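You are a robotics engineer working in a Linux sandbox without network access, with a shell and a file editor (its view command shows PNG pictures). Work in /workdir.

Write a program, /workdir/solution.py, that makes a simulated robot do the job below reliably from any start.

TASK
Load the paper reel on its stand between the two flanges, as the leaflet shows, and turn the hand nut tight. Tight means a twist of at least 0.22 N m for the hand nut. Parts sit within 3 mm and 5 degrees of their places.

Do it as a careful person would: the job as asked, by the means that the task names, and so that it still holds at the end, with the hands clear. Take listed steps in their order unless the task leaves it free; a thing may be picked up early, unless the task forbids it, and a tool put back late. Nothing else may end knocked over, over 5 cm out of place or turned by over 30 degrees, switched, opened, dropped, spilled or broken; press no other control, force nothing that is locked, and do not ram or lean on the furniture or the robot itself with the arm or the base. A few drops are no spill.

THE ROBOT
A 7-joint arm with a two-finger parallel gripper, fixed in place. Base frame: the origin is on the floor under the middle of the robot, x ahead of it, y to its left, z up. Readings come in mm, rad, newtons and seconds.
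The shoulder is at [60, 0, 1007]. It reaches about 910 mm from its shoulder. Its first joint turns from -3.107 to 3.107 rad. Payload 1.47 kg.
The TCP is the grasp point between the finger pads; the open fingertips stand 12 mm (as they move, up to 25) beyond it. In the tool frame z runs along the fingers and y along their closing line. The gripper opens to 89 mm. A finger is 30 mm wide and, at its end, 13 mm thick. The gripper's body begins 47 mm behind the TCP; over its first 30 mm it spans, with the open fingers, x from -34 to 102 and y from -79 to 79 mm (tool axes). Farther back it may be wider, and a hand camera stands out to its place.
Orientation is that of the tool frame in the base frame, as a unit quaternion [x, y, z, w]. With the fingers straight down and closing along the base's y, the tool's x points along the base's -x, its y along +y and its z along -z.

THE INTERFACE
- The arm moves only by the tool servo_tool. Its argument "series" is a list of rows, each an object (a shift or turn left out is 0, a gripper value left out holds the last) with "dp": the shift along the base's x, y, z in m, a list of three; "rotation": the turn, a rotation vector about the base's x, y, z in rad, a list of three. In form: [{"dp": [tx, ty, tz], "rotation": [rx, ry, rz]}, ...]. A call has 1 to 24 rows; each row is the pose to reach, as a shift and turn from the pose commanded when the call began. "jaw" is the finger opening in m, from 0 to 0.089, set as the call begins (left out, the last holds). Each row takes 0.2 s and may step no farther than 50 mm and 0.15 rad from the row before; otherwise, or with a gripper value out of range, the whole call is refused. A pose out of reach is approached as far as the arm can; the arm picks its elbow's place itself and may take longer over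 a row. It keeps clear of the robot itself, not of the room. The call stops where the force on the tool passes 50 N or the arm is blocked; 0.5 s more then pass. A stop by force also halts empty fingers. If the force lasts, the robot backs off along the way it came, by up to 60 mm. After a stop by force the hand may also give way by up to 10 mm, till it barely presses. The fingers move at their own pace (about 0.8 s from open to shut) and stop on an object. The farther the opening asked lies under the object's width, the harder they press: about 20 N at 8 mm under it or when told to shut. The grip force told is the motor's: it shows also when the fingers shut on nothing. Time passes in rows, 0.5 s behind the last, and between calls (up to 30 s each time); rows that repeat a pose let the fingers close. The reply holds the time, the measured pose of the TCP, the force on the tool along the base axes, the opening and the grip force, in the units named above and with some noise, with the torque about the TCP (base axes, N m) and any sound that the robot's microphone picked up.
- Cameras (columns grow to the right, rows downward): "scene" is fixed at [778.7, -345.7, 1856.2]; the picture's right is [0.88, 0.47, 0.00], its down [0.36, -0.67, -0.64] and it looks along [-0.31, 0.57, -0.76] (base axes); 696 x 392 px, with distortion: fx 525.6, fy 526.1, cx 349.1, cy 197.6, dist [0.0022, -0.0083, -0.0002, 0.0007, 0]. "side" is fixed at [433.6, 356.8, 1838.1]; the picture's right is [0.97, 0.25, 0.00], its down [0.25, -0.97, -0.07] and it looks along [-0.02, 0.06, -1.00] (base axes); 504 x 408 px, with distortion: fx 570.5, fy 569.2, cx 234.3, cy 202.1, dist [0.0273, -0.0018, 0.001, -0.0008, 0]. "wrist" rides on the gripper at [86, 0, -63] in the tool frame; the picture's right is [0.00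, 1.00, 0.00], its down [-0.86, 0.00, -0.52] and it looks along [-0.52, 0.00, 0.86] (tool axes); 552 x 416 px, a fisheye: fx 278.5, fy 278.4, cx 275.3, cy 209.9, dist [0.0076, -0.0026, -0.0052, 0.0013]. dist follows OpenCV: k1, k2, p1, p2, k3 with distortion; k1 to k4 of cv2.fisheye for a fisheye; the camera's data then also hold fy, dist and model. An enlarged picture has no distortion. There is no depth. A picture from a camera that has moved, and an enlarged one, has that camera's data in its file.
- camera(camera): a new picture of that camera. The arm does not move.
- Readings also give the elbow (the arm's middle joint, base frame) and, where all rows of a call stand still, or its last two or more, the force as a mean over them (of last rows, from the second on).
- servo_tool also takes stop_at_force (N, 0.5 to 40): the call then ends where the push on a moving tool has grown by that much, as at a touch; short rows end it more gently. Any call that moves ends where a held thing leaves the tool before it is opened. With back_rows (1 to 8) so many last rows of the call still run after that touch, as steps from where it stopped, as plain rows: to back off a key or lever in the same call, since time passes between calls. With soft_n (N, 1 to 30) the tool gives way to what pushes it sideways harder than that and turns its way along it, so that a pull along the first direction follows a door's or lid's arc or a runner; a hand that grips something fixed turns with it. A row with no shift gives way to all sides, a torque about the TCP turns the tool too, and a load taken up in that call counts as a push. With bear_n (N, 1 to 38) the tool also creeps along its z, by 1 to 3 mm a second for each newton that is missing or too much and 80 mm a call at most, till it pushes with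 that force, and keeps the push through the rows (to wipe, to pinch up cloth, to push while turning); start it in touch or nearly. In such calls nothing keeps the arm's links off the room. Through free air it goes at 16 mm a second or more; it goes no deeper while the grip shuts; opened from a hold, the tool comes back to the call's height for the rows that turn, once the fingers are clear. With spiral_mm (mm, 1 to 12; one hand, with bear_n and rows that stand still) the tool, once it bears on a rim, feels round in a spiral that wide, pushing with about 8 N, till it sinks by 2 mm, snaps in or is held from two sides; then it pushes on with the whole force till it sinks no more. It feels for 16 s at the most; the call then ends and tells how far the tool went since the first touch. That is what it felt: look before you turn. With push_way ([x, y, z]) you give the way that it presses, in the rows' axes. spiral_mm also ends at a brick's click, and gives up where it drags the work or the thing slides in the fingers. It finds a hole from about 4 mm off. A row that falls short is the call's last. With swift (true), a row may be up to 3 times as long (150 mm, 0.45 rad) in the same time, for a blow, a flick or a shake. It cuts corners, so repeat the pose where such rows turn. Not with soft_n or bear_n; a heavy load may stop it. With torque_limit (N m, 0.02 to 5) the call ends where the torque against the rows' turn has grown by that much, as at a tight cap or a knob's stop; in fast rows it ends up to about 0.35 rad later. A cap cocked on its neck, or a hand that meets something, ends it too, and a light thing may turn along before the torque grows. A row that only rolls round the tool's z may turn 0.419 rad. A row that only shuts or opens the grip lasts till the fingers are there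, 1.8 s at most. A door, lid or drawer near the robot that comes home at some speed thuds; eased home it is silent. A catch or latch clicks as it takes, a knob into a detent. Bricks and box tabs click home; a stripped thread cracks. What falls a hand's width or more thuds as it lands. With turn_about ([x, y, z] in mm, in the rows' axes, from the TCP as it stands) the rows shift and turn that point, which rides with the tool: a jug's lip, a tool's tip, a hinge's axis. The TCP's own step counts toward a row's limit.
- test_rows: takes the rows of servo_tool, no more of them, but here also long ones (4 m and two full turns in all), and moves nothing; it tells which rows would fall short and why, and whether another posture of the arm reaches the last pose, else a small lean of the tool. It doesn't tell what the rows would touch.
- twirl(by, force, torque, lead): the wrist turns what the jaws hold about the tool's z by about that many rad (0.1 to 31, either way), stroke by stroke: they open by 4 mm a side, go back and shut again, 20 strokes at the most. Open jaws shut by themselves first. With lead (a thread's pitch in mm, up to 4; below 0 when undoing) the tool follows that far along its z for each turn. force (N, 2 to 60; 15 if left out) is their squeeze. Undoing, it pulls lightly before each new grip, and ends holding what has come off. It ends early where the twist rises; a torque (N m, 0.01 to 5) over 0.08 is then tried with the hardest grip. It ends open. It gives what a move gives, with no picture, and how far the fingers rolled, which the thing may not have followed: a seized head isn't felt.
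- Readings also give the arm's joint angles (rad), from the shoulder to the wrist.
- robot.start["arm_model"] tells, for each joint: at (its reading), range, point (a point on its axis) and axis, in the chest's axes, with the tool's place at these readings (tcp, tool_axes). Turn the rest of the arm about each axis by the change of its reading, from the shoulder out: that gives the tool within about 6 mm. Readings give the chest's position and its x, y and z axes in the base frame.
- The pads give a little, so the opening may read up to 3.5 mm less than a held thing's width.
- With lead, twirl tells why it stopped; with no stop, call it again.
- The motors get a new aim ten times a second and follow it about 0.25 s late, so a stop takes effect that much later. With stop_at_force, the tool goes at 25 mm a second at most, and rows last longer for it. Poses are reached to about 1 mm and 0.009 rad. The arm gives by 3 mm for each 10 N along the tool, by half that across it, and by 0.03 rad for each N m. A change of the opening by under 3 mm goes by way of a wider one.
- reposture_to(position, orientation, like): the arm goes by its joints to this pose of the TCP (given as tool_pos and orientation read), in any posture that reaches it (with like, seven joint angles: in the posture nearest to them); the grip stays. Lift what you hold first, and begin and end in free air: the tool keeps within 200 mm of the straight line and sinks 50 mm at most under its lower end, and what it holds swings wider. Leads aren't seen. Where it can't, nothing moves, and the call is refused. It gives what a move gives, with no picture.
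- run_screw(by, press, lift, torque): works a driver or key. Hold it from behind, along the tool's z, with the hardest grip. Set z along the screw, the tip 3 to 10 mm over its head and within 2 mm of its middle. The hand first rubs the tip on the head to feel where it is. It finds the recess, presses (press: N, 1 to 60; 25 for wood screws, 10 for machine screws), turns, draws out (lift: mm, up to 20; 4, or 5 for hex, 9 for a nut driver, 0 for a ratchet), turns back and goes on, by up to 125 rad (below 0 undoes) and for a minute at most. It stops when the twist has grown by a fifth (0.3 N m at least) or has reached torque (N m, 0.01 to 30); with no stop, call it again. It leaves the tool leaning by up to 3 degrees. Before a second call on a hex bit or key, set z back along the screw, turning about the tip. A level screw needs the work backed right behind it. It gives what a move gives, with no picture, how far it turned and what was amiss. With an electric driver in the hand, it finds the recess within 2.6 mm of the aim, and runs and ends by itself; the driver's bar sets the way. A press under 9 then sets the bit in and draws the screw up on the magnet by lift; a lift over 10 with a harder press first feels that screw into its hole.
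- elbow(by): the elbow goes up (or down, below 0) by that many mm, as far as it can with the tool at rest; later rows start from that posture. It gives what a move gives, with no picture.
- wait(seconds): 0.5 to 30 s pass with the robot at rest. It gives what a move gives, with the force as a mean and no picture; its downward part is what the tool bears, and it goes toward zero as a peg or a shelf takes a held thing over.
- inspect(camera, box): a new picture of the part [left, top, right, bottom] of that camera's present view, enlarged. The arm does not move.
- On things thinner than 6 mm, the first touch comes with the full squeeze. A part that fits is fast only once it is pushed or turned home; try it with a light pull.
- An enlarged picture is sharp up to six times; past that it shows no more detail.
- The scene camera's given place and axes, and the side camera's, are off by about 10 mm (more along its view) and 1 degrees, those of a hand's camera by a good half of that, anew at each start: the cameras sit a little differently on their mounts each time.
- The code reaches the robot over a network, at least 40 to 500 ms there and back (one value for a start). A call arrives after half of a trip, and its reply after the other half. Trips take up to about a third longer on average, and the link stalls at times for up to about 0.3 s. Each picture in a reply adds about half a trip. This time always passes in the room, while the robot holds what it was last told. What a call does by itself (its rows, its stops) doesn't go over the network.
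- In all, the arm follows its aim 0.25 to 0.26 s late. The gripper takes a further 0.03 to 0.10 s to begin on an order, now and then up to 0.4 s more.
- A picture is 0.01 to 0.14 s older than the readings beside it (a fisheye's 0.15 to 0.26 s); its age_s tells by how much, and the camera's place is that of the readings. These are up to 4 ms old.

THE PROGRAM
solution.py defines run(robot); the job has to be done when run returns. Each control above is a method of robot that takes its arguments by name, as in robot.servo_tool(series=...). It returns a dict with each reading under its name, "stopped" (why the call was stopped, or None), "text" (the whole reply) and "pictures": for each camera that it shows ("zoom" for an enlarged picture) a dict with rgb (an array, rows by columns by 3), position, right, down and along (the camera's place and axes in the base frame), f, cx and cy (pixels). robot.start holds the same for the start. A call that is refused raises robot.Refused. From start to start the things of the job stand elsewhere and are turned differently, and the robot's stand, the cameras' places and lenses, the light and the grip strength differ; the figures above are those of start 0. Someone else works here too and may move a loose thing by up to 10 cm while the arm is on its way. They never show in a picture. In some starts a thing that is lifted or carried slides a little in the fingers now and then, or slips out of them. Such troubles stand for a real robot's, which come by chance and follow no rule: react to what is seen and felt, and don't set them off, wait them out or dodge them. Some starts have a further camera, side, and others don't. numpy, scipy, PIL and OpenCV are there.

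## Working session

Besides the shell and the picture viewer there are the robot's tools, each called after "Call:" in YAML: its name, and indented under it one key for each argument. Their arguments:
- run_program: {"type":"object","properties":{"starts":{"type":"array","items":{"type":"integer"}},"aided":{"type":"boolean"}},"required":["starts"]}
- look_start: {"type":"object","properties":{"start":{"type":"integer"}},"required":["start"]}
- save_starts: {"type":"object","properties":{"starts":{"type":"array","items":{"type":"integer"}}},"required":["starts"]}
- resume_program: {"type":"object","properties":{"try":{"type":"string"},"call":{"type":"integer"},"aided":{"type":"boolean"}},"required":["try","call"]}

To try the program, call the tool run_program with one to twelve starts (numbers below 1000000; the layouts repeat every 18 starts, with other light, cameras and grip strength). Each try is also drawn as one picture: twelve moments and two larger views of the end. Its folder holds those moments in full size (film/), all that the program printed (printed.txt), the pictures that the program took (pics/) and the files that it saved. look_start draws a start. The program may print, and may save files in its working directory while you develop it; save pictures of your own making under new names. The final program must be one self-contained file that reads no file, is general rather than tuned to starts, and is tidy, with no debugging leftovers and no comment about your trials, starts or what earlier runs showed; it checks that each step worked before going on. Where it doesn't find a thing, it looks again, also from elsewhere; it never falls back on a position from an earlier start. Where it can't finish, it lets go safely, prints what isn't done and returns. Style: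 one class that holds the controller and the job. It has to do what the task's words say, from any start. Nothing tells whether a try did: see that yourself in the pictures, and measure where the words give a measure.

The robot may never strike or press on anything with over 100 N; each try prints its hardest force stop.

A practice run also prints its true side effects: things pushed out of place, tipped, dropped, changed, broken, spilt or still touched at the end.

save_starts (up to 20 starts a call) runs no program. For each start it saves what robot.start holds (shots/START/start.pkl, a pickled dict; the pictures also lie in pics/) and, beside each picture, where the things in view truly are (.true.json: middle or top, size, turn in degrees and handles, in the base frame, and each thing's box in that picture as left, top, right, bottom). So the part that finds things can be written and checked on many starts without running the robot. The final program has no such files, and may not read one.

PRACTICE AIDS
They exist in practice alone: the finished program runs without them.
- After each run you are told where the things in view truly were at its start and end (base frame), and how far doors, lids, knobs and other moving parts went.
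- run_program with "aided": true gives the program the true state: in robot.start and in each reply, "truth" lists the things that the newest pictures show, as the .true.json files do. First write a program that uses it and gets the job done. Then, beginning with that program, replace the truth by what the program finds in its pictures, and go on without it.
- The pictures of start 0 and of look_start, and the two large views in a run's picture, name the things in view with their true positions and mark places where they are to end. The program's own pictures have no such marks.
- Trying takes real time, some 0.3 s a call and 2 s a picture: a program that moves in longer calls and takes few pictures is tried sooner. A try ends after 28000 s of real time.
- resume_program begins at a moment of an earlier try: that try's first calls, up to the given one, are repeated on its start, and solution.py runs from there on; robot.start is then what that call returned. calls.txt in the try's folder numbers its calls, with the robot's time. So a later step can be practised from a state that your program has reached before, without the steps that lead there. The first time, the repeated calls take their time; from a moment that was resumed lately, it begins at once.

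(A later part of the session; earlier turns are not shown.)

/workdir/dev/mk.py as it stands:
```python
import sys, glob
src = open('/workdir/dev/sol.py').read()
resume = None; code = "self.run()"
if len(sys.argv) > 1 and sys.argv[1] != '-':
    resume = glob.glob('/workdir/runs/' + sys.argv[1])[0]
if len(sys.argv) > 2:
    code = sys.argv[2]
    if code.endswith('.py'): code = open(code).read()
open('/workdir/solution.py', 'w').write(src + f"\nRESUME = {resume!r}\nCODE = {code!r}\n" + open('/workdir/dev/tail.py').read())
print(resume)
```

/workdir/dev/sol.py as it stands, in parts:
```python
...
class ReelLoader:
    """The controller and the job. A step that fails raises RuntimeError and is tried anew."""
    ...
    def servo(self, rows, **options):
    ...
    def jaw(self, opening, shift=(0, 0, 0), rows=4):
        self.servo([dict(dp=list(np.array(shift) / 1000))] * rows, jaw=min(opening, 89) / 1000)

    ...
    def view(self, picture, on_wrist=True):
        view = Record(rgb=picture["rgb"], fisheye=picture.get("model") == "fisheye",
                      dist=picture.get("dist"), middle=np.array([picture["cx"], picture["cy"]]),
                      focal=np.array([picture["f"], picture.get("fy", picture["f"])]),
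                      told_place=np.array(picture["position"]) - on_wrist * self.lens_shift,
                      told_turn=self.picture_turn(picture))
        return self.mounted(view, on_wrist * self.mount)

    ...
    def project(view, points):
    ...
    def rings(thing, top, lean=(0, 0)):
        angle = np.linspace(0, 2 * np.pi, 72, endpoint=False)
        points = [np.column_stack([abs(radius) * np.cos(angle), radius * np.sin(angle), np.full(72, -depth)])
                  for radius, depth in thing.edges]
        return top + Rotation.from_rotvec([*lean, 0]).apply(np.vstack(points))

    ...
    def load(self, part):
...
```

View /workdir/runs/016_start9/film.png

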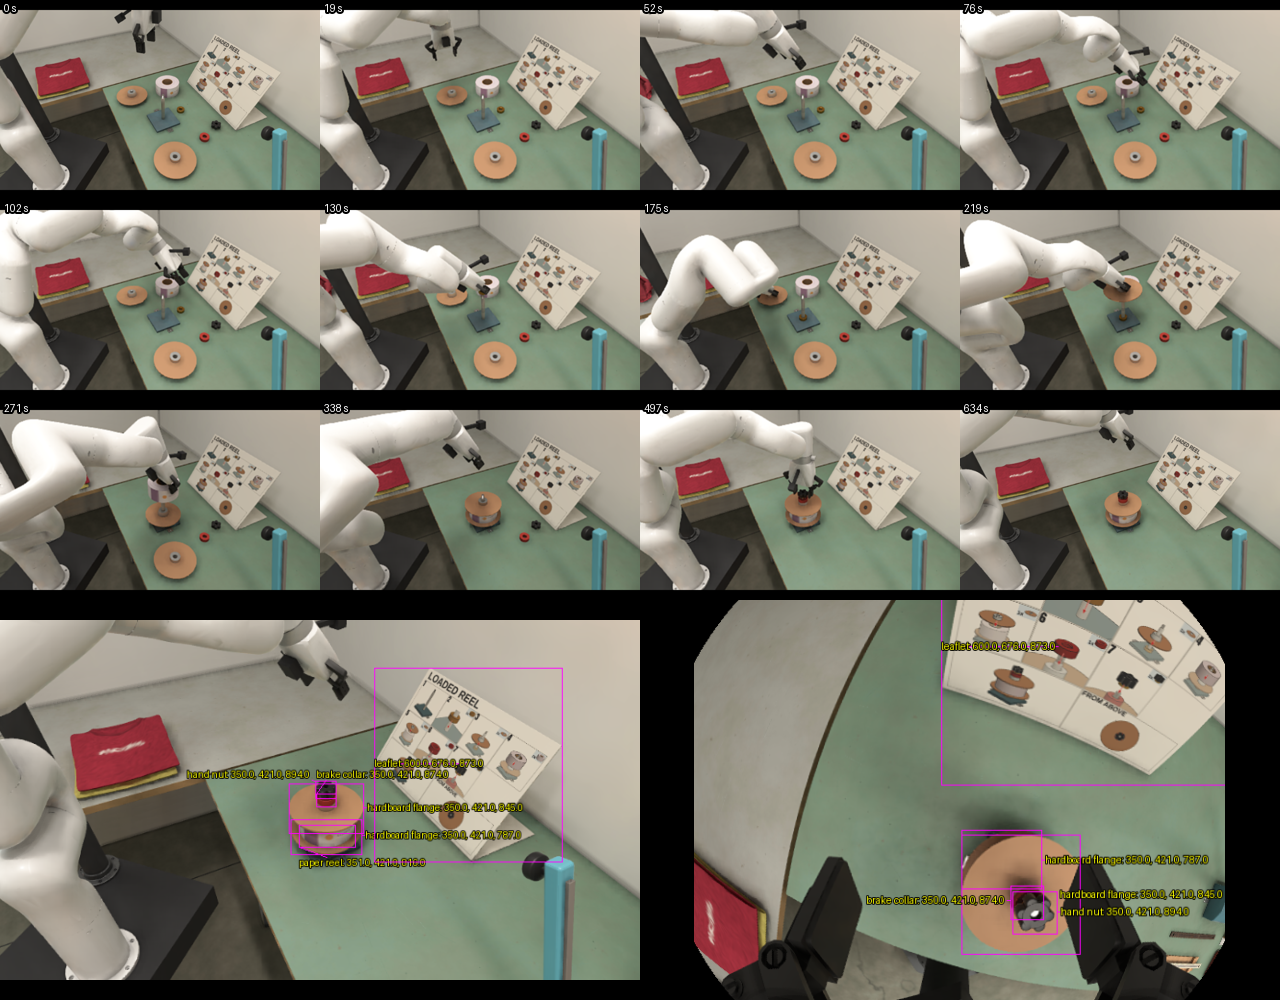

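```bash
cd /workdir; sed -n '/^57 /,/^102 /p' runs/016_start9/trace.txt | cut -c1-260; awk '$1>=57 && $1<=102' runs/016_start9/trace.txt | cut -c1-250; grep -n "twirl" -A22 runs/016_start9/printed.txt | grep -v "^[0-9]*-[a-z ]*[a-z_]*: \[" | cut -c1-300 | head -40
```

```text
58 servo_tool t=73.8 p=[329.1, 387.6, 1081.4] F=[-0.1, -0.4, 0.2] w=52.0 g=0.1 q=[1.161, -0.419, -0.176, 2.327, -0.119, 0.688, 0.077]   jaw=0.052
59 servo_tool t=76.3 p=[405.5, 508.0, 944.0] F=[-0.2, 0.6, 0.4] w=52.0 g=0.0 q=[0.974, 0.237, 0.087, 2.011, -1.049, 0.536, 1.524]   
60 servo_tool t=78.0 p=[407.3, 508.6, 842.5] F=[0.2, 0.4, 0.1] w=52.0 g=0.0 q=[1.068, 0.438, -0.047, 1.995, -1.34, 0.421, 1.859]   
62 servo_tool t=80.2 p=[406.9, 508.2, 829.0] F=[-0.6, 0.6, 1.0] w=52.0 g=0.0 q=[1.073, 0.466, -0.052, 1.986, -1.37, 0.417, 1.895]  stopped in row 5: the force on the tool changed by as much as was asked; the commanded pose now lies on the row's line,
63 servo_tool t=81.7 p=[407.2, 507.5, 901.9] F=[0.1, 0.3, 0.0] w=52.0 g=0.0 q=[1.03, 0.312, 0.009, 2.018, -1.162, 0.476, 1.653]   
65 servo_tool t=83.2 p=[407.1, 507.5, 901.7] F=[0.9, 0.0, 0.5] w=52.0 g=0.2 q=[1.03, 0.312, 0.009, 2.019, -1.162, 0.475, 1.655]   jaw=0.052
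66 servo_tool t=84.5 p=[407.6, 507.5, 943.9] F=[-0.2, 0.1, 0.6] w=52.0 g=0.0 q=[1.009, 0.239, 0.044, 2.011, -1.037, 0.525, 1.515]   
67 servo_tool t=88.3 p=[412.2, 503.0, 944.0] F=[0.6, -0.1, 0.9] w=52.0 g=0.0 q=[-0.316, 0.693, 1.278, 2.082, -0.422, 0.302, -0.499]   
68 servo_tool t=90.0 p=[411.7, 503.6, 842.2] F=[0.2, 0.0, -0.6] w=52.0 g=0.1 q=[-0.106, 0.798, 0.984, 2.108, -0.51, 0.079, -0.511]   
70 servo_tool t=93.3 p=[413.1, 504.6, 803.2] F=[1.1, -0.5, 0.2] w=52.0 g=0.1 q=[-0.026, 0.86, 0.88, 2.086, -0.534, 0.012, -0.527]  stopped in row 11: the force on the tool changed by as much as was asked; the commanded pose now lies on the row's line
71 servo_tool t=94.8 p=[412.1, 503.0, 875.3] F=[0.4, 0.3, -0.4] w=52.0 g=0.0 q=[-0.176, 0.756, 1.079, 2.112, -0.482, 0.148, -0.51]   
73 servo_tool t=96.3 p=[412.2, 503.0, 875.2] F=[-0.8, 0.5, 0.3] w=52.0 g=0.1 q=[-0.176, 0.756, 1.079, 2.112, -0.482, 0.148, -0.51]   jaw=0.052
74 servo_tool t=97.8 p=[412.2, 504.1, 944.0] F=[0.4, 0.5, -0.1] w=52.0 g=0.1 q=[-0.309, 0.688, 1.272, 2.08, -0.414, 0.3, -0.504]   
75 servo_tool t=102.3 p=[406.3, 510.1, 943.9] F=[-0.5, 0.1, -0.2] w=52.0 g=0.0 q=[1.337, 0.361, -0.201, 1.813, -0.845, 0.859, 1.731]   
76 servo_tool t=104.0 p=[405.9, 510.2, 842.9] F=[0.2, 0.3, 0.7] w=52.0 g=0.1 q=[1.337, 0.531, -0.225, 1.852, -0.956, 0.707, 1.927]   
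78 servo_tool t=107.7 p=[405.7, 510.2, 786.6] F=[0.8, -0.3, 0.4] w=52.0 g=0.0 q=[1.346, 0.649, -0.246, 1.834, -1.016, 0.634, 2.039]   stop_at_force=5
80 servo_tool t=109.3 p=[406.3, 509.0, 786.8] F=[-0.2, 0.9, -0.1] w=52.0 g=0.1 q=[1.337, 0.646, -0.241, 1.836, -1.007, 0.632, 2.025]   
81 servo_tool t=110.3 p=[406.3, 509.0, 785.7] F=[-0.4, -0.5, -0.7] w=52.0 g=0.0 q=[1.337, 0.649, -0.241, 1.834, -1.009, 0.63, 2.026]   
82 servo_tool t=111.4 p=[406.0, 510.0, 787.0] F=[-0.1, -0.2, -0.2] w=52.0 g=0.1 q=[1.337, 0.648, -0.239, 1.833, -1.005, 0.634, 2.023]   
83 servo_tool t=112.5 p=[406.5, 509.1, 786.9] F=[-0.7, 0.0, -1.0] w=52.0 g=0.1 q=[1.337, 0.646, -0.241, 1.836, -1.007, 0.632, 2.025]   
84 servo_tool t=114.2 p=[406.5, 509.1, 769.7] F=[-0.5, -0.9, 0.1] w=52.0 g=0.1 q=[1.339, 0.688, -0.248, 1.822, -1.023, 0.613, 2.054]   stop_at_force=5
85 servo_tool t=116.5 p=[406.4, 509.3, 770.1] F=[0.3, 0.4, 0.5] w=38.0 g=22.7 q=[1.339, 0.686, -0.248, 1.822, -1.023, 0.613, 2.054]   jaw=0.0
86 servo_tool t=118.2 p=[406.1, 509.1, 775.7] F=[0.5, -0.5, -0.5] w=38.0 g=23.2 q=[1.339, 0.672, -0.244, 1.829, -1.018, 0.62, 2.046]   
87 servo_tool t=119.9 p=[405.6, 509.3, 801.1] F=[0.1, -0.3, -1.6] w=38.0 g=23.4 q=[1.333, 0.614, -0.232, 1.843, -0.993, 0.651, 1.998]   
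88 servo_tool t=122.4 p=[405.6, 509.5, 943.9] F=[-0.1, 0.4, -0.7] w=38.0 g=22.9 q=[1.311, 0.358, -0.171, 1.813, -0.843, 0.867, 1.724]   
89 servo_tool t=126.7 p=[347.4, 416.1, 944.9] F=[-0.3, -0.6, -0.5] w=38.0 g=23.0 q=[1.311, -0.122, -0.464, 2.573, -0.672, -0.056, 0.548]   
90 servo_tool t=127.8 p=[347.8, 416.2, 941.3] F=[-0.2, -0.4, -1.4] w=38.0 g=22.8 q=[1.288, -0.108, -0.449, 2.571, -0.693, -0.07, 0.569]   
92 servo_tool t=129.8 p=[347.1, 416.8, 940.6] F=[-0.7, -0.4, -0.7] w=38.0 g=22.5 q=[1.272, -0.106, -0.433, 2.569, -0.707, -0.072, 0.585]   
93 servo_tool t=130.8 p=[346.5, 417.9, 941.4] F=[0.8, 0.4, -0.9] w=38.0 g=23.0 q=[1.274, -0.106, -0.433, 2.567, -0.705, -0.068, 0.585]   
94 servo_tool t=131.9 p=[346.1, 416.5, 940.0] F=[0.0, 0.7, -1.0] w=38.0 g=22.3 q=[1.26, -0.106, -0.422, 2.571, -0.721, -0.073, 0.599]   
95 servo_tool t=133.0 p=[347.2, 416.8, 941.0] F=[-0.2, -0.6, -1.6] w=38.0 g=22.8 q=[1.271, -0.106, -0.431, 2.569, -0.709, -0.072, 0.585]   
96 servo_tool t=139.5 p=[347.1, 417.1, 798.6] F=[0.7, -0.8, -0.4] w=38.0 g=22.9 q=[0.326, 0.365, 0.564, 2.258, -2.695, 0.169, 2.494]   stop_at_force=5
97 servo_tool t=141.4 p=[347.1, 417.1, 798.6] F=[-0.1, -0.5, 0.3] w=50.3 g=0.0 q=[0.326, 0.365, 0.564, 2.258, -2.695, 0.169, 2.494]   jaw=0.05
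98 servo_tool t=143.1 p=[347.4, 417.3, 828.5] F=[-0.2, -0.6, 0.2] w=50.3 g=0.0 q=[0.325, 0.283, 0.555, 2.251, -2.634, 0.086, 2.463]   
99 servo_tool t=144.4 p=[347.3, 417.2, 828.5] F=[0.3, -0.7, -0.1] w=89.1 g=0.1 q=[0.325, 0.283, 0.555, 2.251, -2.635, 0.086, 2.463]   jaw=0.089
100 servo_tool t=147.0 p=[346.6, 417.0, 944.5] F=[-0.1, 0.0, -0.2] w=89.1 g=0.2 q=[-0.88, 0.485, 1.772, 2.449, -1.496, 0.319, 1.133]   
101 servo_tool t=148.9 p=[228.2, 438.1, 946.9] F=[0.4, 0.9, -0.5] w=89.1 g=0.0 q=[-0.789, 0.515, 2.054, 2.487, -1.145, 0.632, 1.11]   
108:   twirl [349.8, 421.5, 917.4] t: 496.9
114-gripper_width: 61.4
115-gripper_force: 0.0
120:   twirl [349.8, 420.4, 914.5] t: 559.3
126-gripper_width: 60.7
127-gripper_force: 0.1
132:   twirl [350.1, 421.4, 913.5] t: 593.9
138-gripper_width: 61.0
139-gripper_force: 0.0
144-  [287] is_seated_hand nut t=597.4 q=[0.447, 0.161, 0.55, 1.901, -0.084, 1.096, -0.469]
145-   measure hand nut [ 1.41 -0.51 -3.04] [0. 0.] 0.73
146-   measure hand nut [-1.53  0.92 -2.45] [-0. -0.] 0.72
147-Mishap: the hand nut is not on its seat.
148-       t: 605.4; tool_pos: [409.4, 312.3, 1007.4]; orientation: [0.854, 0.447, 0.236, -0.124]; force: [-0.6, 0.1, -0.2]; ft_torque: [0.02, -0.03, 0.03]; gripper_width: 88.9; gripper_force: 0.2; joint angles: [0.525, -0.351, 0.166, 2.47, 0.398, 0.527, -0.564]; elbow: [10.1, -21.6, 1300.1]; joints
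149-  [293] recover_ t=605.4 q=[0.525, -0.351, 0.166, 2.47, 0.398, 0.527, -0.564]
150-  [295] load_hand nut t=608.7 q=[0.525, -0.351, 0.166, 2.47, 0.396, 0.525, -0.564]
151-   measure hand nut [ 7.07  1.62 -0.  ] [0. 0.] 0.24
152-   measure hand nut [-3.11  3.63 -0.  ] [ 0. -0.] 0.14
153-   measure hand nut [ 4.48 -1.48 -0.  ] [0. 0.] 0.19
154-   measure hand nut [ 4.27 -2.77 -0.  ] [0. 0.] 0.18
```

```bash
cd /workdir; python3 - <<'EOF'
import pickle
s=pickle.load(open('shots/9/start.pkl','rb'))
import numpy as np
np.set_printoptions(suppress=True,precision=3,linewidth=200)
for k,v in s['arm_model'].items(): print(k, v)
EOF
grep twirl runs/016_start9/trace.txt | cut -c1-400
```

```text
at [1.05732, 0.00576, 0.00524, 1.58005, -0.00017, 1.55561, -2.07939]
range [[-3.05433, 3.05433], [-2.02458, 2.05949], [-3.05433, 3.05433], [-0.05236, 3.15905], [-3.05433, 3.05433], [-1.65806, 3.10669], [-3.05433, 3.05433]]
point [[60.0, 0.0, 0.0], [60.0, 0.0, 0.0], [60.8, 1.5, 293.0], [86.4, 47.3, 292.7], [253.6, 347.5, 365.0], [253.6, 347.5, 365.0], [290.6, 413.9, 268.0]]
axis [[0.0, 0.0, 1.0], [-0.8711, 0.4911, 0.0], [0.0028, 0.005, 1.0], [-0.8736, 0.4866, 0.0], [0.4865, 0.8735, -0.0151], [-0.8736, 0.4866, -0.0001], [0.0001, 0.0, -1.0]]
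slides [False, False, False, False, False, False, False]
tcp [290.6, 413.9, 118.2]
tool_axes [[-1.0, -0.0004, -0.0001], [-0.0004, 1.0, 0.0], [0.0001, 0.0, -1.0]]
283 twirl t=496.9 p=[349.8, 421.5, 917.4] F=[-0.5, 0.1, 0.1] w=61.4 g=0.0 q=[0.632, 0.19, 0.354, 1.969, -0.073, 0.984, 2.681]   by=31 force=15 torque=0.35 lead=1.75
284 twirl t=559.3 p=[349.8, 420.4, 914.5] F=[0.0, 0.0, -0.3] w=60.7 g=0.1 q=[0.717, 0.188, 0.262, 1.974, -0.051, 0.979, 2.663]   by=31 force=15 torque=0.35 lead=1.75
285 twirl t=593.9 p=[350.1, 421.4, 913.5] F=[0.7, 0.0, -0.7] w=61.0 g=0.0 q=[0.456, 0.213, 0.543, 1.974, -0.122, 0.977, -0.445]  the twist at the wrist rose to the torque asked for by=31 force=15 torque=0.35 lead=1.75
```

```bash
cd /workdir; cat > dev/off.py <<'EOF'
import pickle, glob, sys, copy, importlib, numpy as np, cv2
sys.path.insert(0,'/workdir/dev')
import sol
from types import SimpleNamespace as Record
np.set_printoptions(suppress=True, precision=2, linewidth=200)
def fits(run):
    out=[]
    for n,v,thing,guess,a,k,found,place,turn,held in pickle.load(open(glob.glob(f'/workdir/runs/{run}/fits.pkl')[0],'rb')):
        v.rgb=cv2.imdecode(v.rgb,1)
        out.append(Record(n=n,view=v,thing=thing,guess=guess,a=a,k=k,found=found,place=place,turn=turn,held=held,name=getattr(thing,'name','rim' if thing.radius>50 else 'tip')))
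    return out
S=sol.ReelLoader.__new__(sol.ReelLoader)
def draw(f, found=None, thing=None, scale=1):
    found=found or f.found; thing=thing or f.thing
    im=np.ascontiguousarray(f.view.rgb[:,:,::-1]); 
    im=cv2.resize(im,None,fx=scale,fy=scale,interpolation=cv2.INTER_CUBIC)
    for p in S.project(f.view,S.rings(thing,found.top,found.lean))[::2]:
        cv2.circle(im,tuple(np.rint(((p+.5)*scale-.5)*16).astype(int).tolist()),12,(255,0,255),-1,cv2.LINE_AA,4)
    cv2.putText(im,f"{f.n} {f.name} {found.share:.2f}",(5,18),0,0.6,(255,255,255),2)
    return im
def sheet(ims,out,cols=3,w=500):
    cells=[]
    for im in ims:
        s=min(w/im.shape[1],w*0.8/im.shape[0]); r=cv2.resize(im,None,fx=s,fy=s,interpolation=cv2.INTER_AREA)
        c=np.zeros((int(w*0.8)+1,w+1,3),np.uint8); c[:r.shape[0],:r.shape[1]]=r; cells.append(c)
    while len(cells)%cols: cells.append(np.zeros_like(cells[0]))
    cv2.imwrite(out,np.vstack([np.hstack(cells[i:i+cols]) for i in range(0,len(cells),cols)]))
EOF
python3 - <<'EOF'
import sys; sys.path.insert(0,'dev')
from off import *
F=fits('016_start1')
for f in F[:10]: print(f.n,f.name,f.view.rgb.shape,f.guess,f.found.top,round(f.found.share,2))
sheet([draw(f) for f in F[2:10]],'/tmp/a.png',4,400)
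EOF
```

```text
8 rim (552, 552, 3) [574.1 247.2 763. ] [573.42 244.55 762.64] 0.82
9 rim (552, 552, 3) [241.1 523.2 763. ] [234.92 522.72 752.9 ] 0.78
12 rim (552, 552, 3) [573.42 244.55 762.64] [567.02 244.65 757.  ] 1.0
15 rim (552, 552, 3) [573.42 244.55 762.64] [573.51 230.9  765.01] 1.0
18 rim (552, 552, 3) [573.42 244.55 762.64] [574.85 238.9  760.24] 1.0
19 rim (552, 552, 3) [234.92 522.72 752.9 ] [234.15 519.71 747.  ] 0.76
23 rim (552, 552, 3) [234.92 522.72 752.9 ] [222.85 526.26 758.92] 1.0
27 rim (552, 552, 3) [234.92 522.72 752.9 ] [233.34 515.   751.22] 1.0
30 rim (552, 552, 3) [234.92 522.72 752.9 ] [231.2  524.86 754.22] 1.0
31 rim (552, 552, 3) [573.42 244.55 762.64] [570.1  246.31 759.42] 0.68
```

View /tmp/a.png

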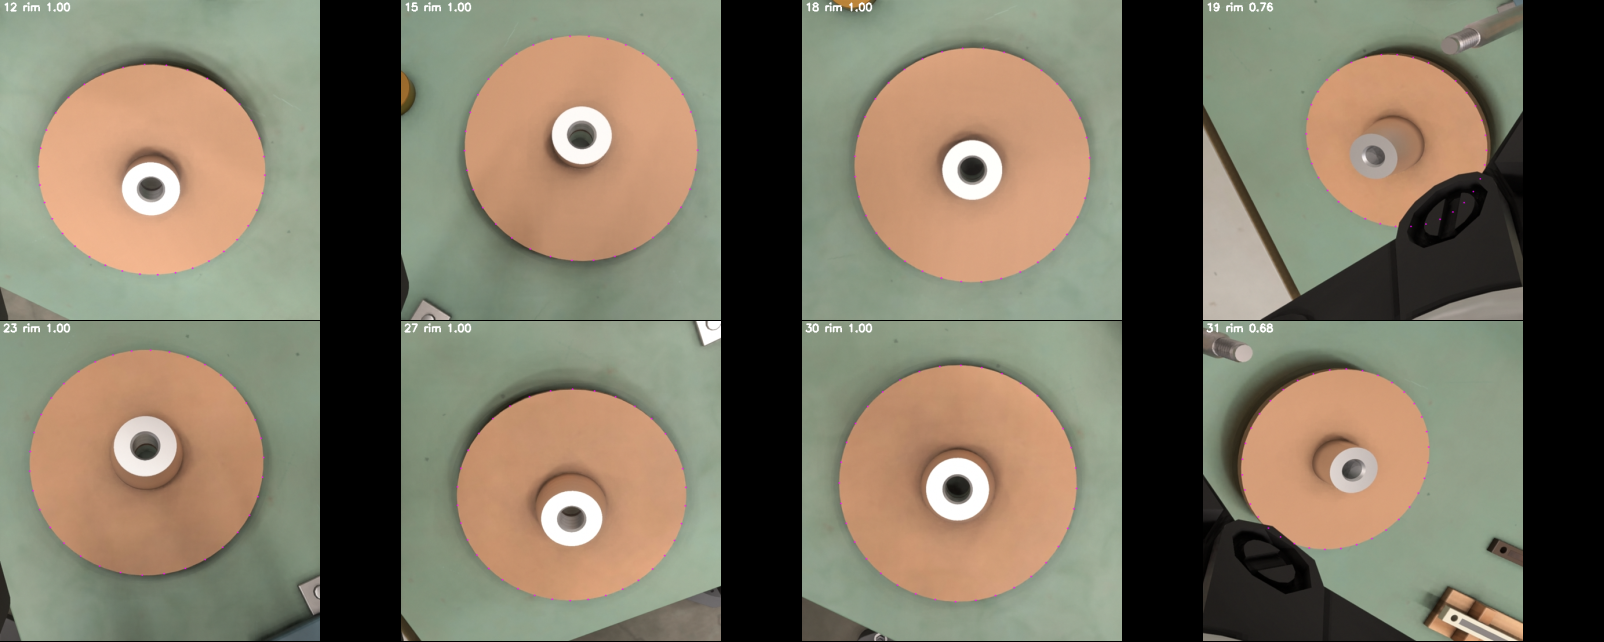

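```bash
cd /workdir; python3 - <<'EOF'
import sys; sys.path.insert(0,'dev')
from off import *
F=fits('016_start9')
sel=[f for f in F if f.name in('hand nut',) and f.found.share>0.4]+[f for f in F if f.name=='bush'][-3:]
print([(f.n,f.view.rgb.shape) for f in sel])
sheet([draw(f) for f in sel],'/tmp/a.png',4,440)
EOF
```

```text
[(44, (552, 552, 3)), (50, (552, 552, 3)), (55, (552, 552, 3)), (254, (552, 552, 3)), (256, (552, 552, 3)), (265, (552, 552, 3)), (290, (552, 552, 3)), (293, (552, 552, 3)), (79, (552, 552, 3)), (91, (552, 552, 3)), (102, (552, 552, 3))]
```

View /tmp/a.png

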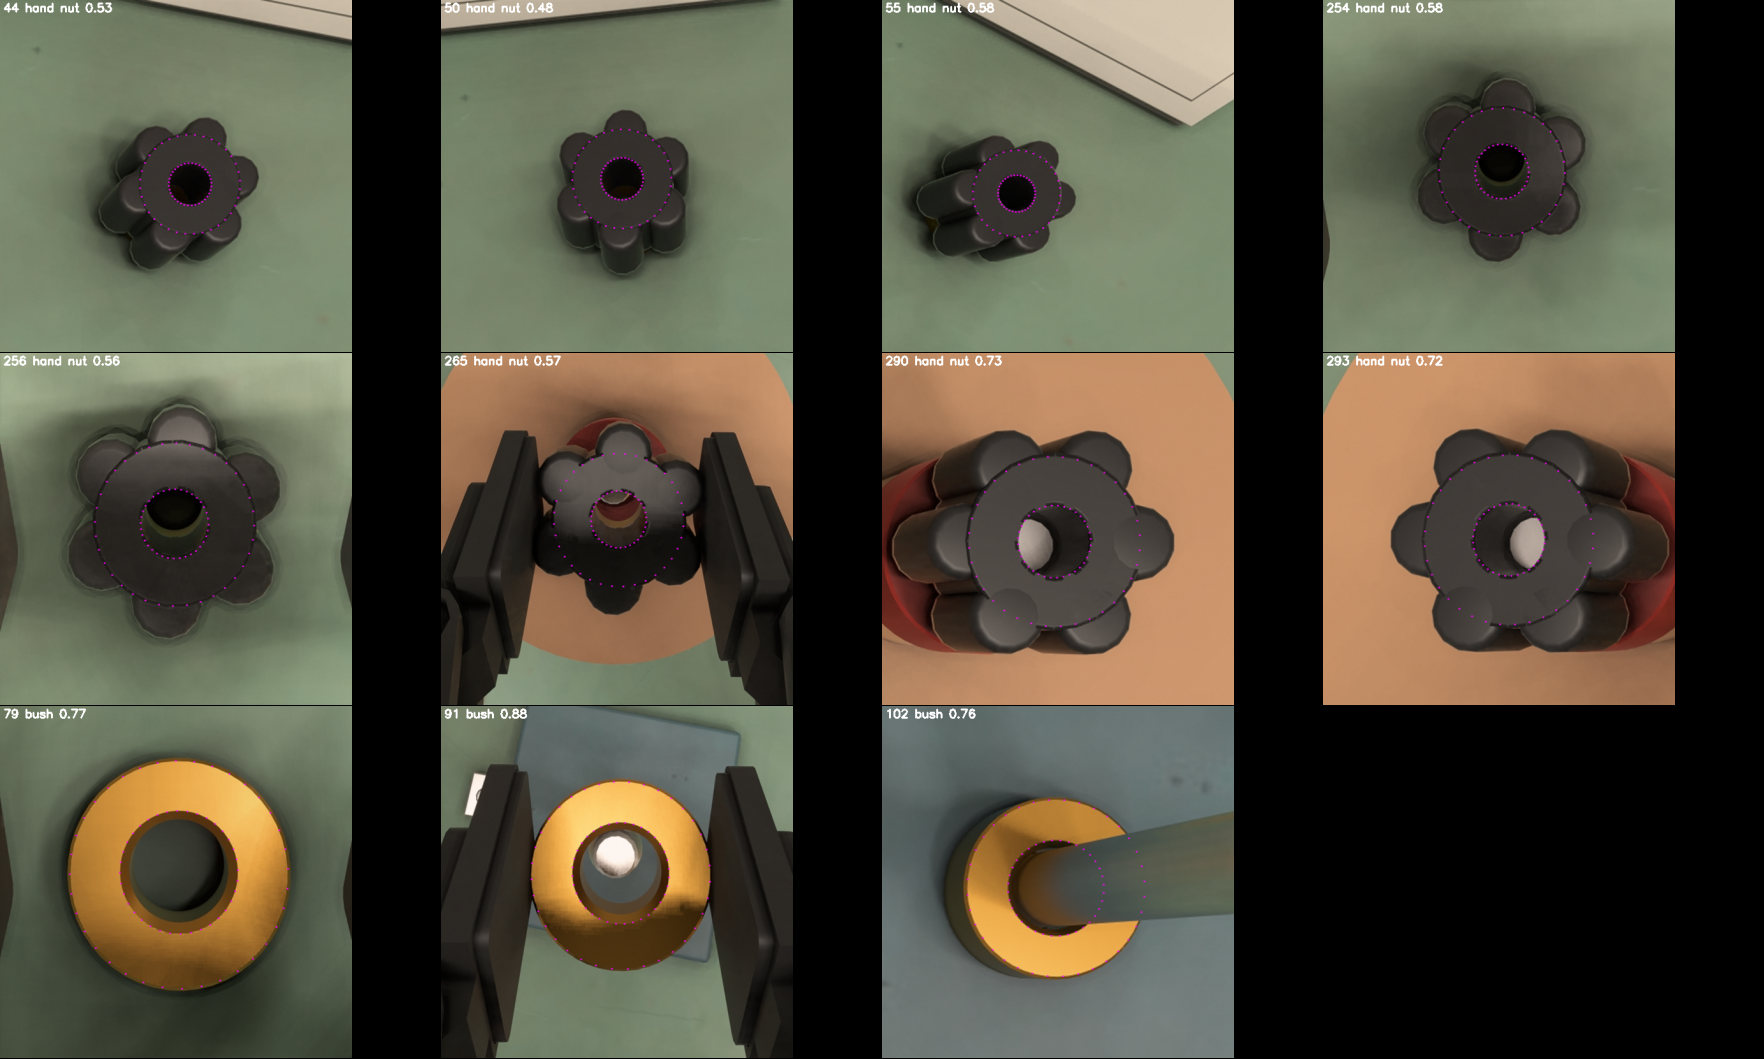

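```bash
cd /workdir; python3 - <<'EOF'
import sys; sys.path.insert(0,'dev')
from off import *
F=fits('016_start9')
for n,p in ((61,[406.9,508.2,829.0]),(69,[413.1,504.6,803.2])):
    f=[f for f in F if f.n==n][0]
    print(f.turn.inv().apply(np.array([350,421,896.5])-p), f.turn.inv().apply(np.array([0,0,1])))
EOF
awk '$1==62 || $1==70' runs/016_start9/trace.txt; ls runs/016_start9/film; ls pics | head; ls dev
```

```text
[ -17.89   61.54 -106.26] [ 0.67  0.   -0.75]
[  -0.57  -62.81 -125.42] [ 0.66  0.   -0.75]
62 servo_tool t=80.2 p=[406.9, 508.2, 829.0] F=[-0.6, 0.6, 1.0] w=52.0 g=0.0 q=[1.073, 0.466, -0.052, 1.986, -1.37, 0.417, 1.895]  stopped in row 5: the force on the tool changed by as much as was asked; the commanded pose now lies on the row's line, as far along as the tool got stop_at_force=5
70 servo_tool t=93.3 p=[413.1, 504.6, 803.2] F=[1.1, -0.5, 0.2] w=52.0 g=0.1 q=[-0.026, 0.86, 0.88, 2.086, -0.534, 0.012, -0.527]  stopped in row 11: the force on the tool changed by as much as was asked; the commanded pose now lies on the row's line, as far along as the tool got stop_at_force=5
00_0s.png
01_19s.png
02_52s.png
03_76s.png
04_102s.png
05_130s.png
06_175s.png
07_219s.png
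08_271s.png
09_338s.png
10_497s.png
11_634s.png
__pycache__
base.py
c1.py
c2.py
geo.py
mk.py
mont.py
off.py
per.py
sol.py
t1.py
t2.py
t3.py
t4.py
t5.py
t6.py
t7.py
tail.py
```

```bash
cd /workdir; cat > /tmp/x.py <<'EOF'
print(self.reading["text"])
self.jaw(0, rows=6)
print(self.opening, self.reading["gripper_force"], self.reading["force"], self.reading["ft_torque"])
def yaw(self=self):
    v=self.turn.apply([1,0,0]); return np.arctan2(v[1],v[0])
y0=yaw()
for sgn,n in ((-1,5),(1,14),(-1,24)):
    for i in range(n):
        self.servo([dict(rotation=[0,0,sgn*0.03])]*4)
        print(sgn, round(yaw()-y0,3), self.reading["ft_torque"], self.reading["force"], self.opening, self.reading.get("heard"))
EOF
python3 dev/mk.py '016_start9/state_269*' /tmp/x.py; awk '$1>=269 && $1<=288' runs/016_start9/trace.txt | cut -c1-200; sed -n 283,288p runs/016_start9/calls.txt
```

```text
/workdir/runs/016_start9/state_269_tighten_.pkl
269 servo_tool t=415.3 p=[347.5, 417.0, 925.7] F=[-0.1, 0.3, -0.2] w=41.2 g=22.4 q=[-0.831, 0.358, 1.716, 2.445, -1.141, 0.271, 0.862]  stopped in row 6: the force on the tool changed by as much as wa
270 servo_tool t=417.4 p=[347.3, 418.2, 925.9] F=[0.6, 1.1, -0.4] w=56.9 g=0.1 q=[-0.826, 0.356, 1.712, 2.443, -1.141, 0.269, 0.864]   jaw=0.0572
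271 servo_tool t=419.2 p=[347.5, 417.4, 955.9] F=[-0.3, -0.1, -0.7] w=56.9 g=0.1 q=[-0.918, 0.463, 1.859, 2.424, -1.098, 0.407, 0.801]   
272 servo_tool t=420.2 p=[347.5, 417.3, 955.7] F=[-0.2, 0.8, -0.8] w=61.7 g=0.1 q=[-0.918, 0.463, 1.859, 2.424, -1.098, 0.405, 0.801]   jaw=0.062
273 servo_tool t=422.5 p=[349.5, 420.9, 957.5] F=[0.1, -1.2, 0.5] w=61.7 g=0.1 q=[-0.229, 0.552, 1.426, 1.868, -0.578, 1.239, 0.412]   
274 servo_tool t=423.6 p=[351.1, 421.4, 943.7] F=[-0.2, -0.3, -0.4] w=61.7 g=0.0 q=[-0.201, 0.564, 1.389, 1.878, -0.599, 1.218, 0.421]   
275 servo_tool t=424.7 p=[351.0, 421.5, 943.8] F=[-0.4, -0.2, -0.2] w=61.7 g=0.0 q=[-0.201, 0.562, 1.389, 1.88, -0.597, 1.218, 0.421]   
276 servo_tool t=425.9 p=[351.3, 420.4, 943.7] F=[0.4, 0.5, 1.1] w=61.7 g=0.1 q=[-0.206, 0.562, 1.391, 1.881, -0.597, 1.216, 0.419]   
277 servo_tool t=426.9 p=[350.3, 421.1, 944.7] F=[-0.3, -0.2, -0.5] w=61.7 g=0.0 q=[-0.206, 0.559, 1.395, 1.881, -0.595, 1.218, 0.421]   
278 servo_tool t=428.7 p=[350.4, 420.7, 921.8] F=[0.4, 1.3, 0.6] w=61.7 g=0.1 q=[-0.185, 0.578, 1.353, 1.916, -0.621, 1.166, 0.436]   stop_at_force=4
279 servo_tool t=429.8 p=[351.7, 420.7, 921.8] F=[0.5, 0.4, 0.0] w=61.7 g=0.0 q=[-0.182, 0.578, 1.349, 1.915, -0.623, 1.168, 0.435]   
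280 servo_tool t=431.0 p=[350.1, 421.3, 921.9] F=[0.0, 0.2, -0.4] w=61.7 g=0.0 q=[-0.18, 0.578, 1.349, 1.915, -0.621, 1.166, 0.436]   
281 servo_tool t=432.1 p=[351.3, 421.7, 922.8] F=[0.4, -0.1, -0.1] w=61.7 g=0.0 q=[-0.178, 0.578, 1.349, 1.911, -0.621, 1.169, 0.435]   
282 servo_tool t=433.2 p=[350.6, 420.6, 921.9] F=[-0.9, 1.1, 0.1] w=61.7 g=0.1 q=[-0.185, 0.576, 1.353, 1.918, -0.621, 1.166, 0.435]   
283 twirl t=496.9 p=[349.8, 421.5, 917.4] F=[-0.5, 0.1, 0.1] w=61.4 g=0.0 q=[0.632, 0.19, 0.354, 1.969, -0.073, 0.984, 2.681]   by=31 force=15 torque=0.35 lead=1.75
284 twirl t=559.3 p=[349.8, 420.4, 914.5] F=[0.0, 0.0, -0.3] w=60.7 g=0.1 q=[0.717, 0.188, 0.262, 1.974, -0.051, 0.979, 2.663]   by=31 force=15 torque=0.35 lead=1.75
285 twirl t=593.9 p=[350.1, 421.4, 913.5] F=[0.7, 0.0, -0.7] w=61.0 g=0.0 q=[0.456, 0.213, 0.543, 1.974, -0.122, 0.977, -0.445]  the twist at the wrist rose to the torque asked for by=31 force=15 torq
286 servo_tool t=595.5 p=[350.0, 421.4, 913.5] F=[0.1, 0.2, 0.0] w=62.1 g=0.1 q=[0.456, 0.213, 0.543, 1.974, -0.122, 0.977, -0.445]   jaw=0.062
287 servo_tool t=597.4 p=[349.6, 421.6, 958.3] F=[0.6, 0.1, 0.2] w=62.1 g=0.1 q=[0.447, 0.161, 0.55, 1.901, -0.084, 1.096, -0.469]   
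288 servo_tool t=598.7 p=[349.6, 421.8, 958.5] F=[0.1, -0.1, 0.4] w=88.9 g=0.1 q=[0.447, 0.161, 0.55, 1.901, -0.086, 1.096, -0.469]   jaw=0.089
283 496.9 s twirl
284 559.3 s twirl
285 593.9 s twirl
286 595.5 s servo_tool
287 597.4 s servo_tool
288 598.7 s servo_tool
```

Call:
resume_program:
  try: "016_start9"
  call: 285

```text
start 9: the program ran to its end; ended at 501 s after 44 calls; force stops 0; side effects: none; picture: runs/017_start9/film.png
truly, at the start (base frame, mm): bronze bush middle [412.0, 510.0, 747.0], turned 128.0 degrees; hardboard flange middle [138.0, 529.0, 761.0], turned -37.0 degrees; paper reel middle [298.0, 647.0, 770.0], turned 165.0 degrees; hardboard flange middle [467.0, 218.0, 761.0], turned -75.0 degrees; brake collar middle [555.0, 373.0, 748.0], turned 54.0 degrees; hand nut middle [592.0, 455.0, 752.0], turned -24.0 degrees
truly, at the end (base frame, mm): bronze bush middle [350.0, 421.0, 759.0], turned -178.0 degrees; hardboard flange middle [138.0, 529.0, 761.0], turned -37.0 degrees; paper reel middle [298.0, 647.0, 770.0], turned 165.0 degrees; hardboard flange middle [467.0, 218.0, 761.0], turned -75.0 degrees; brake collar middle [555.0, 373.0, 748.0], turned 54.0 degrees; hand nut middle [592.0, 455.0, 752.0], turned -24.0 degrees
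0.0, 0.0, 1.0]]
fingers rolled: 0.0
strokes: 0
stopped: the jaws are shut, and hold nothing
0.0 18.3 [0.9, 0.4, 0.0] [0.01, 0.01, 0.03]
-1 -0.034 [0.0, 0.02, -0.05] [-0.5, 0.1, -0.3] 0.0 None
-1 -0.062 [0.0, 0.0, 0.0] [-0.4, -0.9, -0.5] 0.0 None
-1 -0.089 [-0.01, -0.01, 0.01] [0.2, -1.5, -0.5] 0.0 None
-1 -0.121 [0.0, -0.01, -0.01] [0.4, -0.4, -0.6] 0.0 None
-1 -0.153 [-0.02, 0.0, -0.01] [0.2, -0.7, -0.4] 0.0 None
1 -0.125 [0.0, 0.0, 0.0] [0.1, 0.4, -0.3] 0.0 None
1 -0.092 [-0.03, 0.0, 0.03] [0.3, 0.2, -1.1] 0.0 None
1 -0.062 [0.04, 0.02, 0.0] [-0.1, -0.1, 0.1] 0.0 None
1 -0.035 [-0.04, -0.03, 0.02] [0.1, -0.4, -0.8] 0.0 None
1 -0.002 [-0.01, 0.0, -0.01] [0.1, 0.8, 0.3] 0.0 None
1 0.029 [0.02, 0.0, 0.0] [-0.4, 1.0, 0.0] 0.0 None
1 0.052 [0.01, 0.01, 0.0] [0.8, 0.1, -0.5] 0.0 None
1 0.084 [0.0, 0.04, 0.01] [-0.2, -0.5, -0.5] 0.0 None
1 0.114 [0.01, 0.03, 0.03] [0.2, 0.0, -0.2] 0.0 None
1 0.148 [0.01, -0.03, -0.01] [-1.0, 0.8, -0.5] 0.0 None
1 0.173 [-0.01, -0.01, 0.01] [0.4, 0.0, 0.1] 0.0 None
1 0.201 [0.04, 0.0, 0.01] [-0.1, -0.5, 1.0] 0.0 None
1 0.232 [-0.02, -0.01, 0.03] [-0.3, -0.3, 0.6] 0.0 None
1 0.27 [-0.02, 0.0, 0.0] [0.7, 0.1, 0.1] 0.0 None
-1 0.241 [0.01, 0.01, 0.01] [-0.7, 0.5, -0.3] 0.0 None
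-1 0.209 [0.02, 0.01, 0.03] [-0.5, -0.1, -0.2] 0.0 None
-1 0.181 [0.04, 0.02, 0.0] [-0.5, 0.1, 0.2] 0.0 None
-1 0.148 [-0.01, -0.04, -0.01] [-0.2, 0.5, -0.8] 0.0 None
-1 0.12 [0.01, 0.06, 0.0] [-0.2, -0.5, 0.3] 0.0 None
-1 0.088 [0.02, -0.03, 0.03] [0.3, 0.2, -0.3] 0.0 None
-1 0.056 [0.0, 0.02, -0.02] [-0.1, 1.1, 0.1] 0.0 None
-1 0.027 [-0.01, 0.04, 0.01] [-0.1, -0.1, 0.5] 0.0 None
-1 -0.002 [-0.02, 0.0, -0.02] [0.0, -0.3, 0.2] 0.0 None
-1 -0.031 [-0.01, 0.01, 0.01] [0.0, 0.0, 0.0] 0.0 None
-1 -0.061 [-0.04, 0.0, 0.02] [-1.2, -0.2, 0.2] 0.0 None
-1 -0.095 [0.02, 0.01, -0.03] [1.2, -0.2, -0.5] 0.0 None
-1 -0.121 [0.02, 0.0, -0.01] [0.2, -0.4, -0.1] 0.0 None
-1 -0.151 [0.0, -0.01, 0.02] [-0.3, 0.7, 0.4] 0.0 None
-1 -0.186 [-0.04, 0.0, -0.03] [-0.1, -0.1, 0.2] 0.0 None
-1 -0.211 [-0.01, 0.02, -0.02] [0.3, -0.2, 0.5] 0.0 None
-1 -0.245 [0.0, -0.01, 0.0] [0.5, 0.7, -0.5] 0.0 None
-1 -0.271 [0.0, 0.01, -0.02] [-0.5, -0.4, 0.0] 0.0 None
-1 -0.301 [0.0, -0.03, 0.02] [-0.7, 0.0, -0.1] 0.0 None
-1 -0.331 [-0.01, 0.0, 0.04] [0.0, -1.0, 0.4] 0.0 None
-1 -0.36 [0.01, 0.0, 0.0] [-0.3, -0.1, 0.4] 0.0 None
-1 -0.391 [0.03, 0.02, -0.02] [-0.4, -0.7, 0.1] 0.0 None
-1 -0.425 [-0.02, 0.02, -0.01] [0.2, -0.5, 0.8] 0.0 None
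-1 -0.449 [0.01, 0.0, -0.01] [-0.1, -0.1, 0.4] 0.0 None
```

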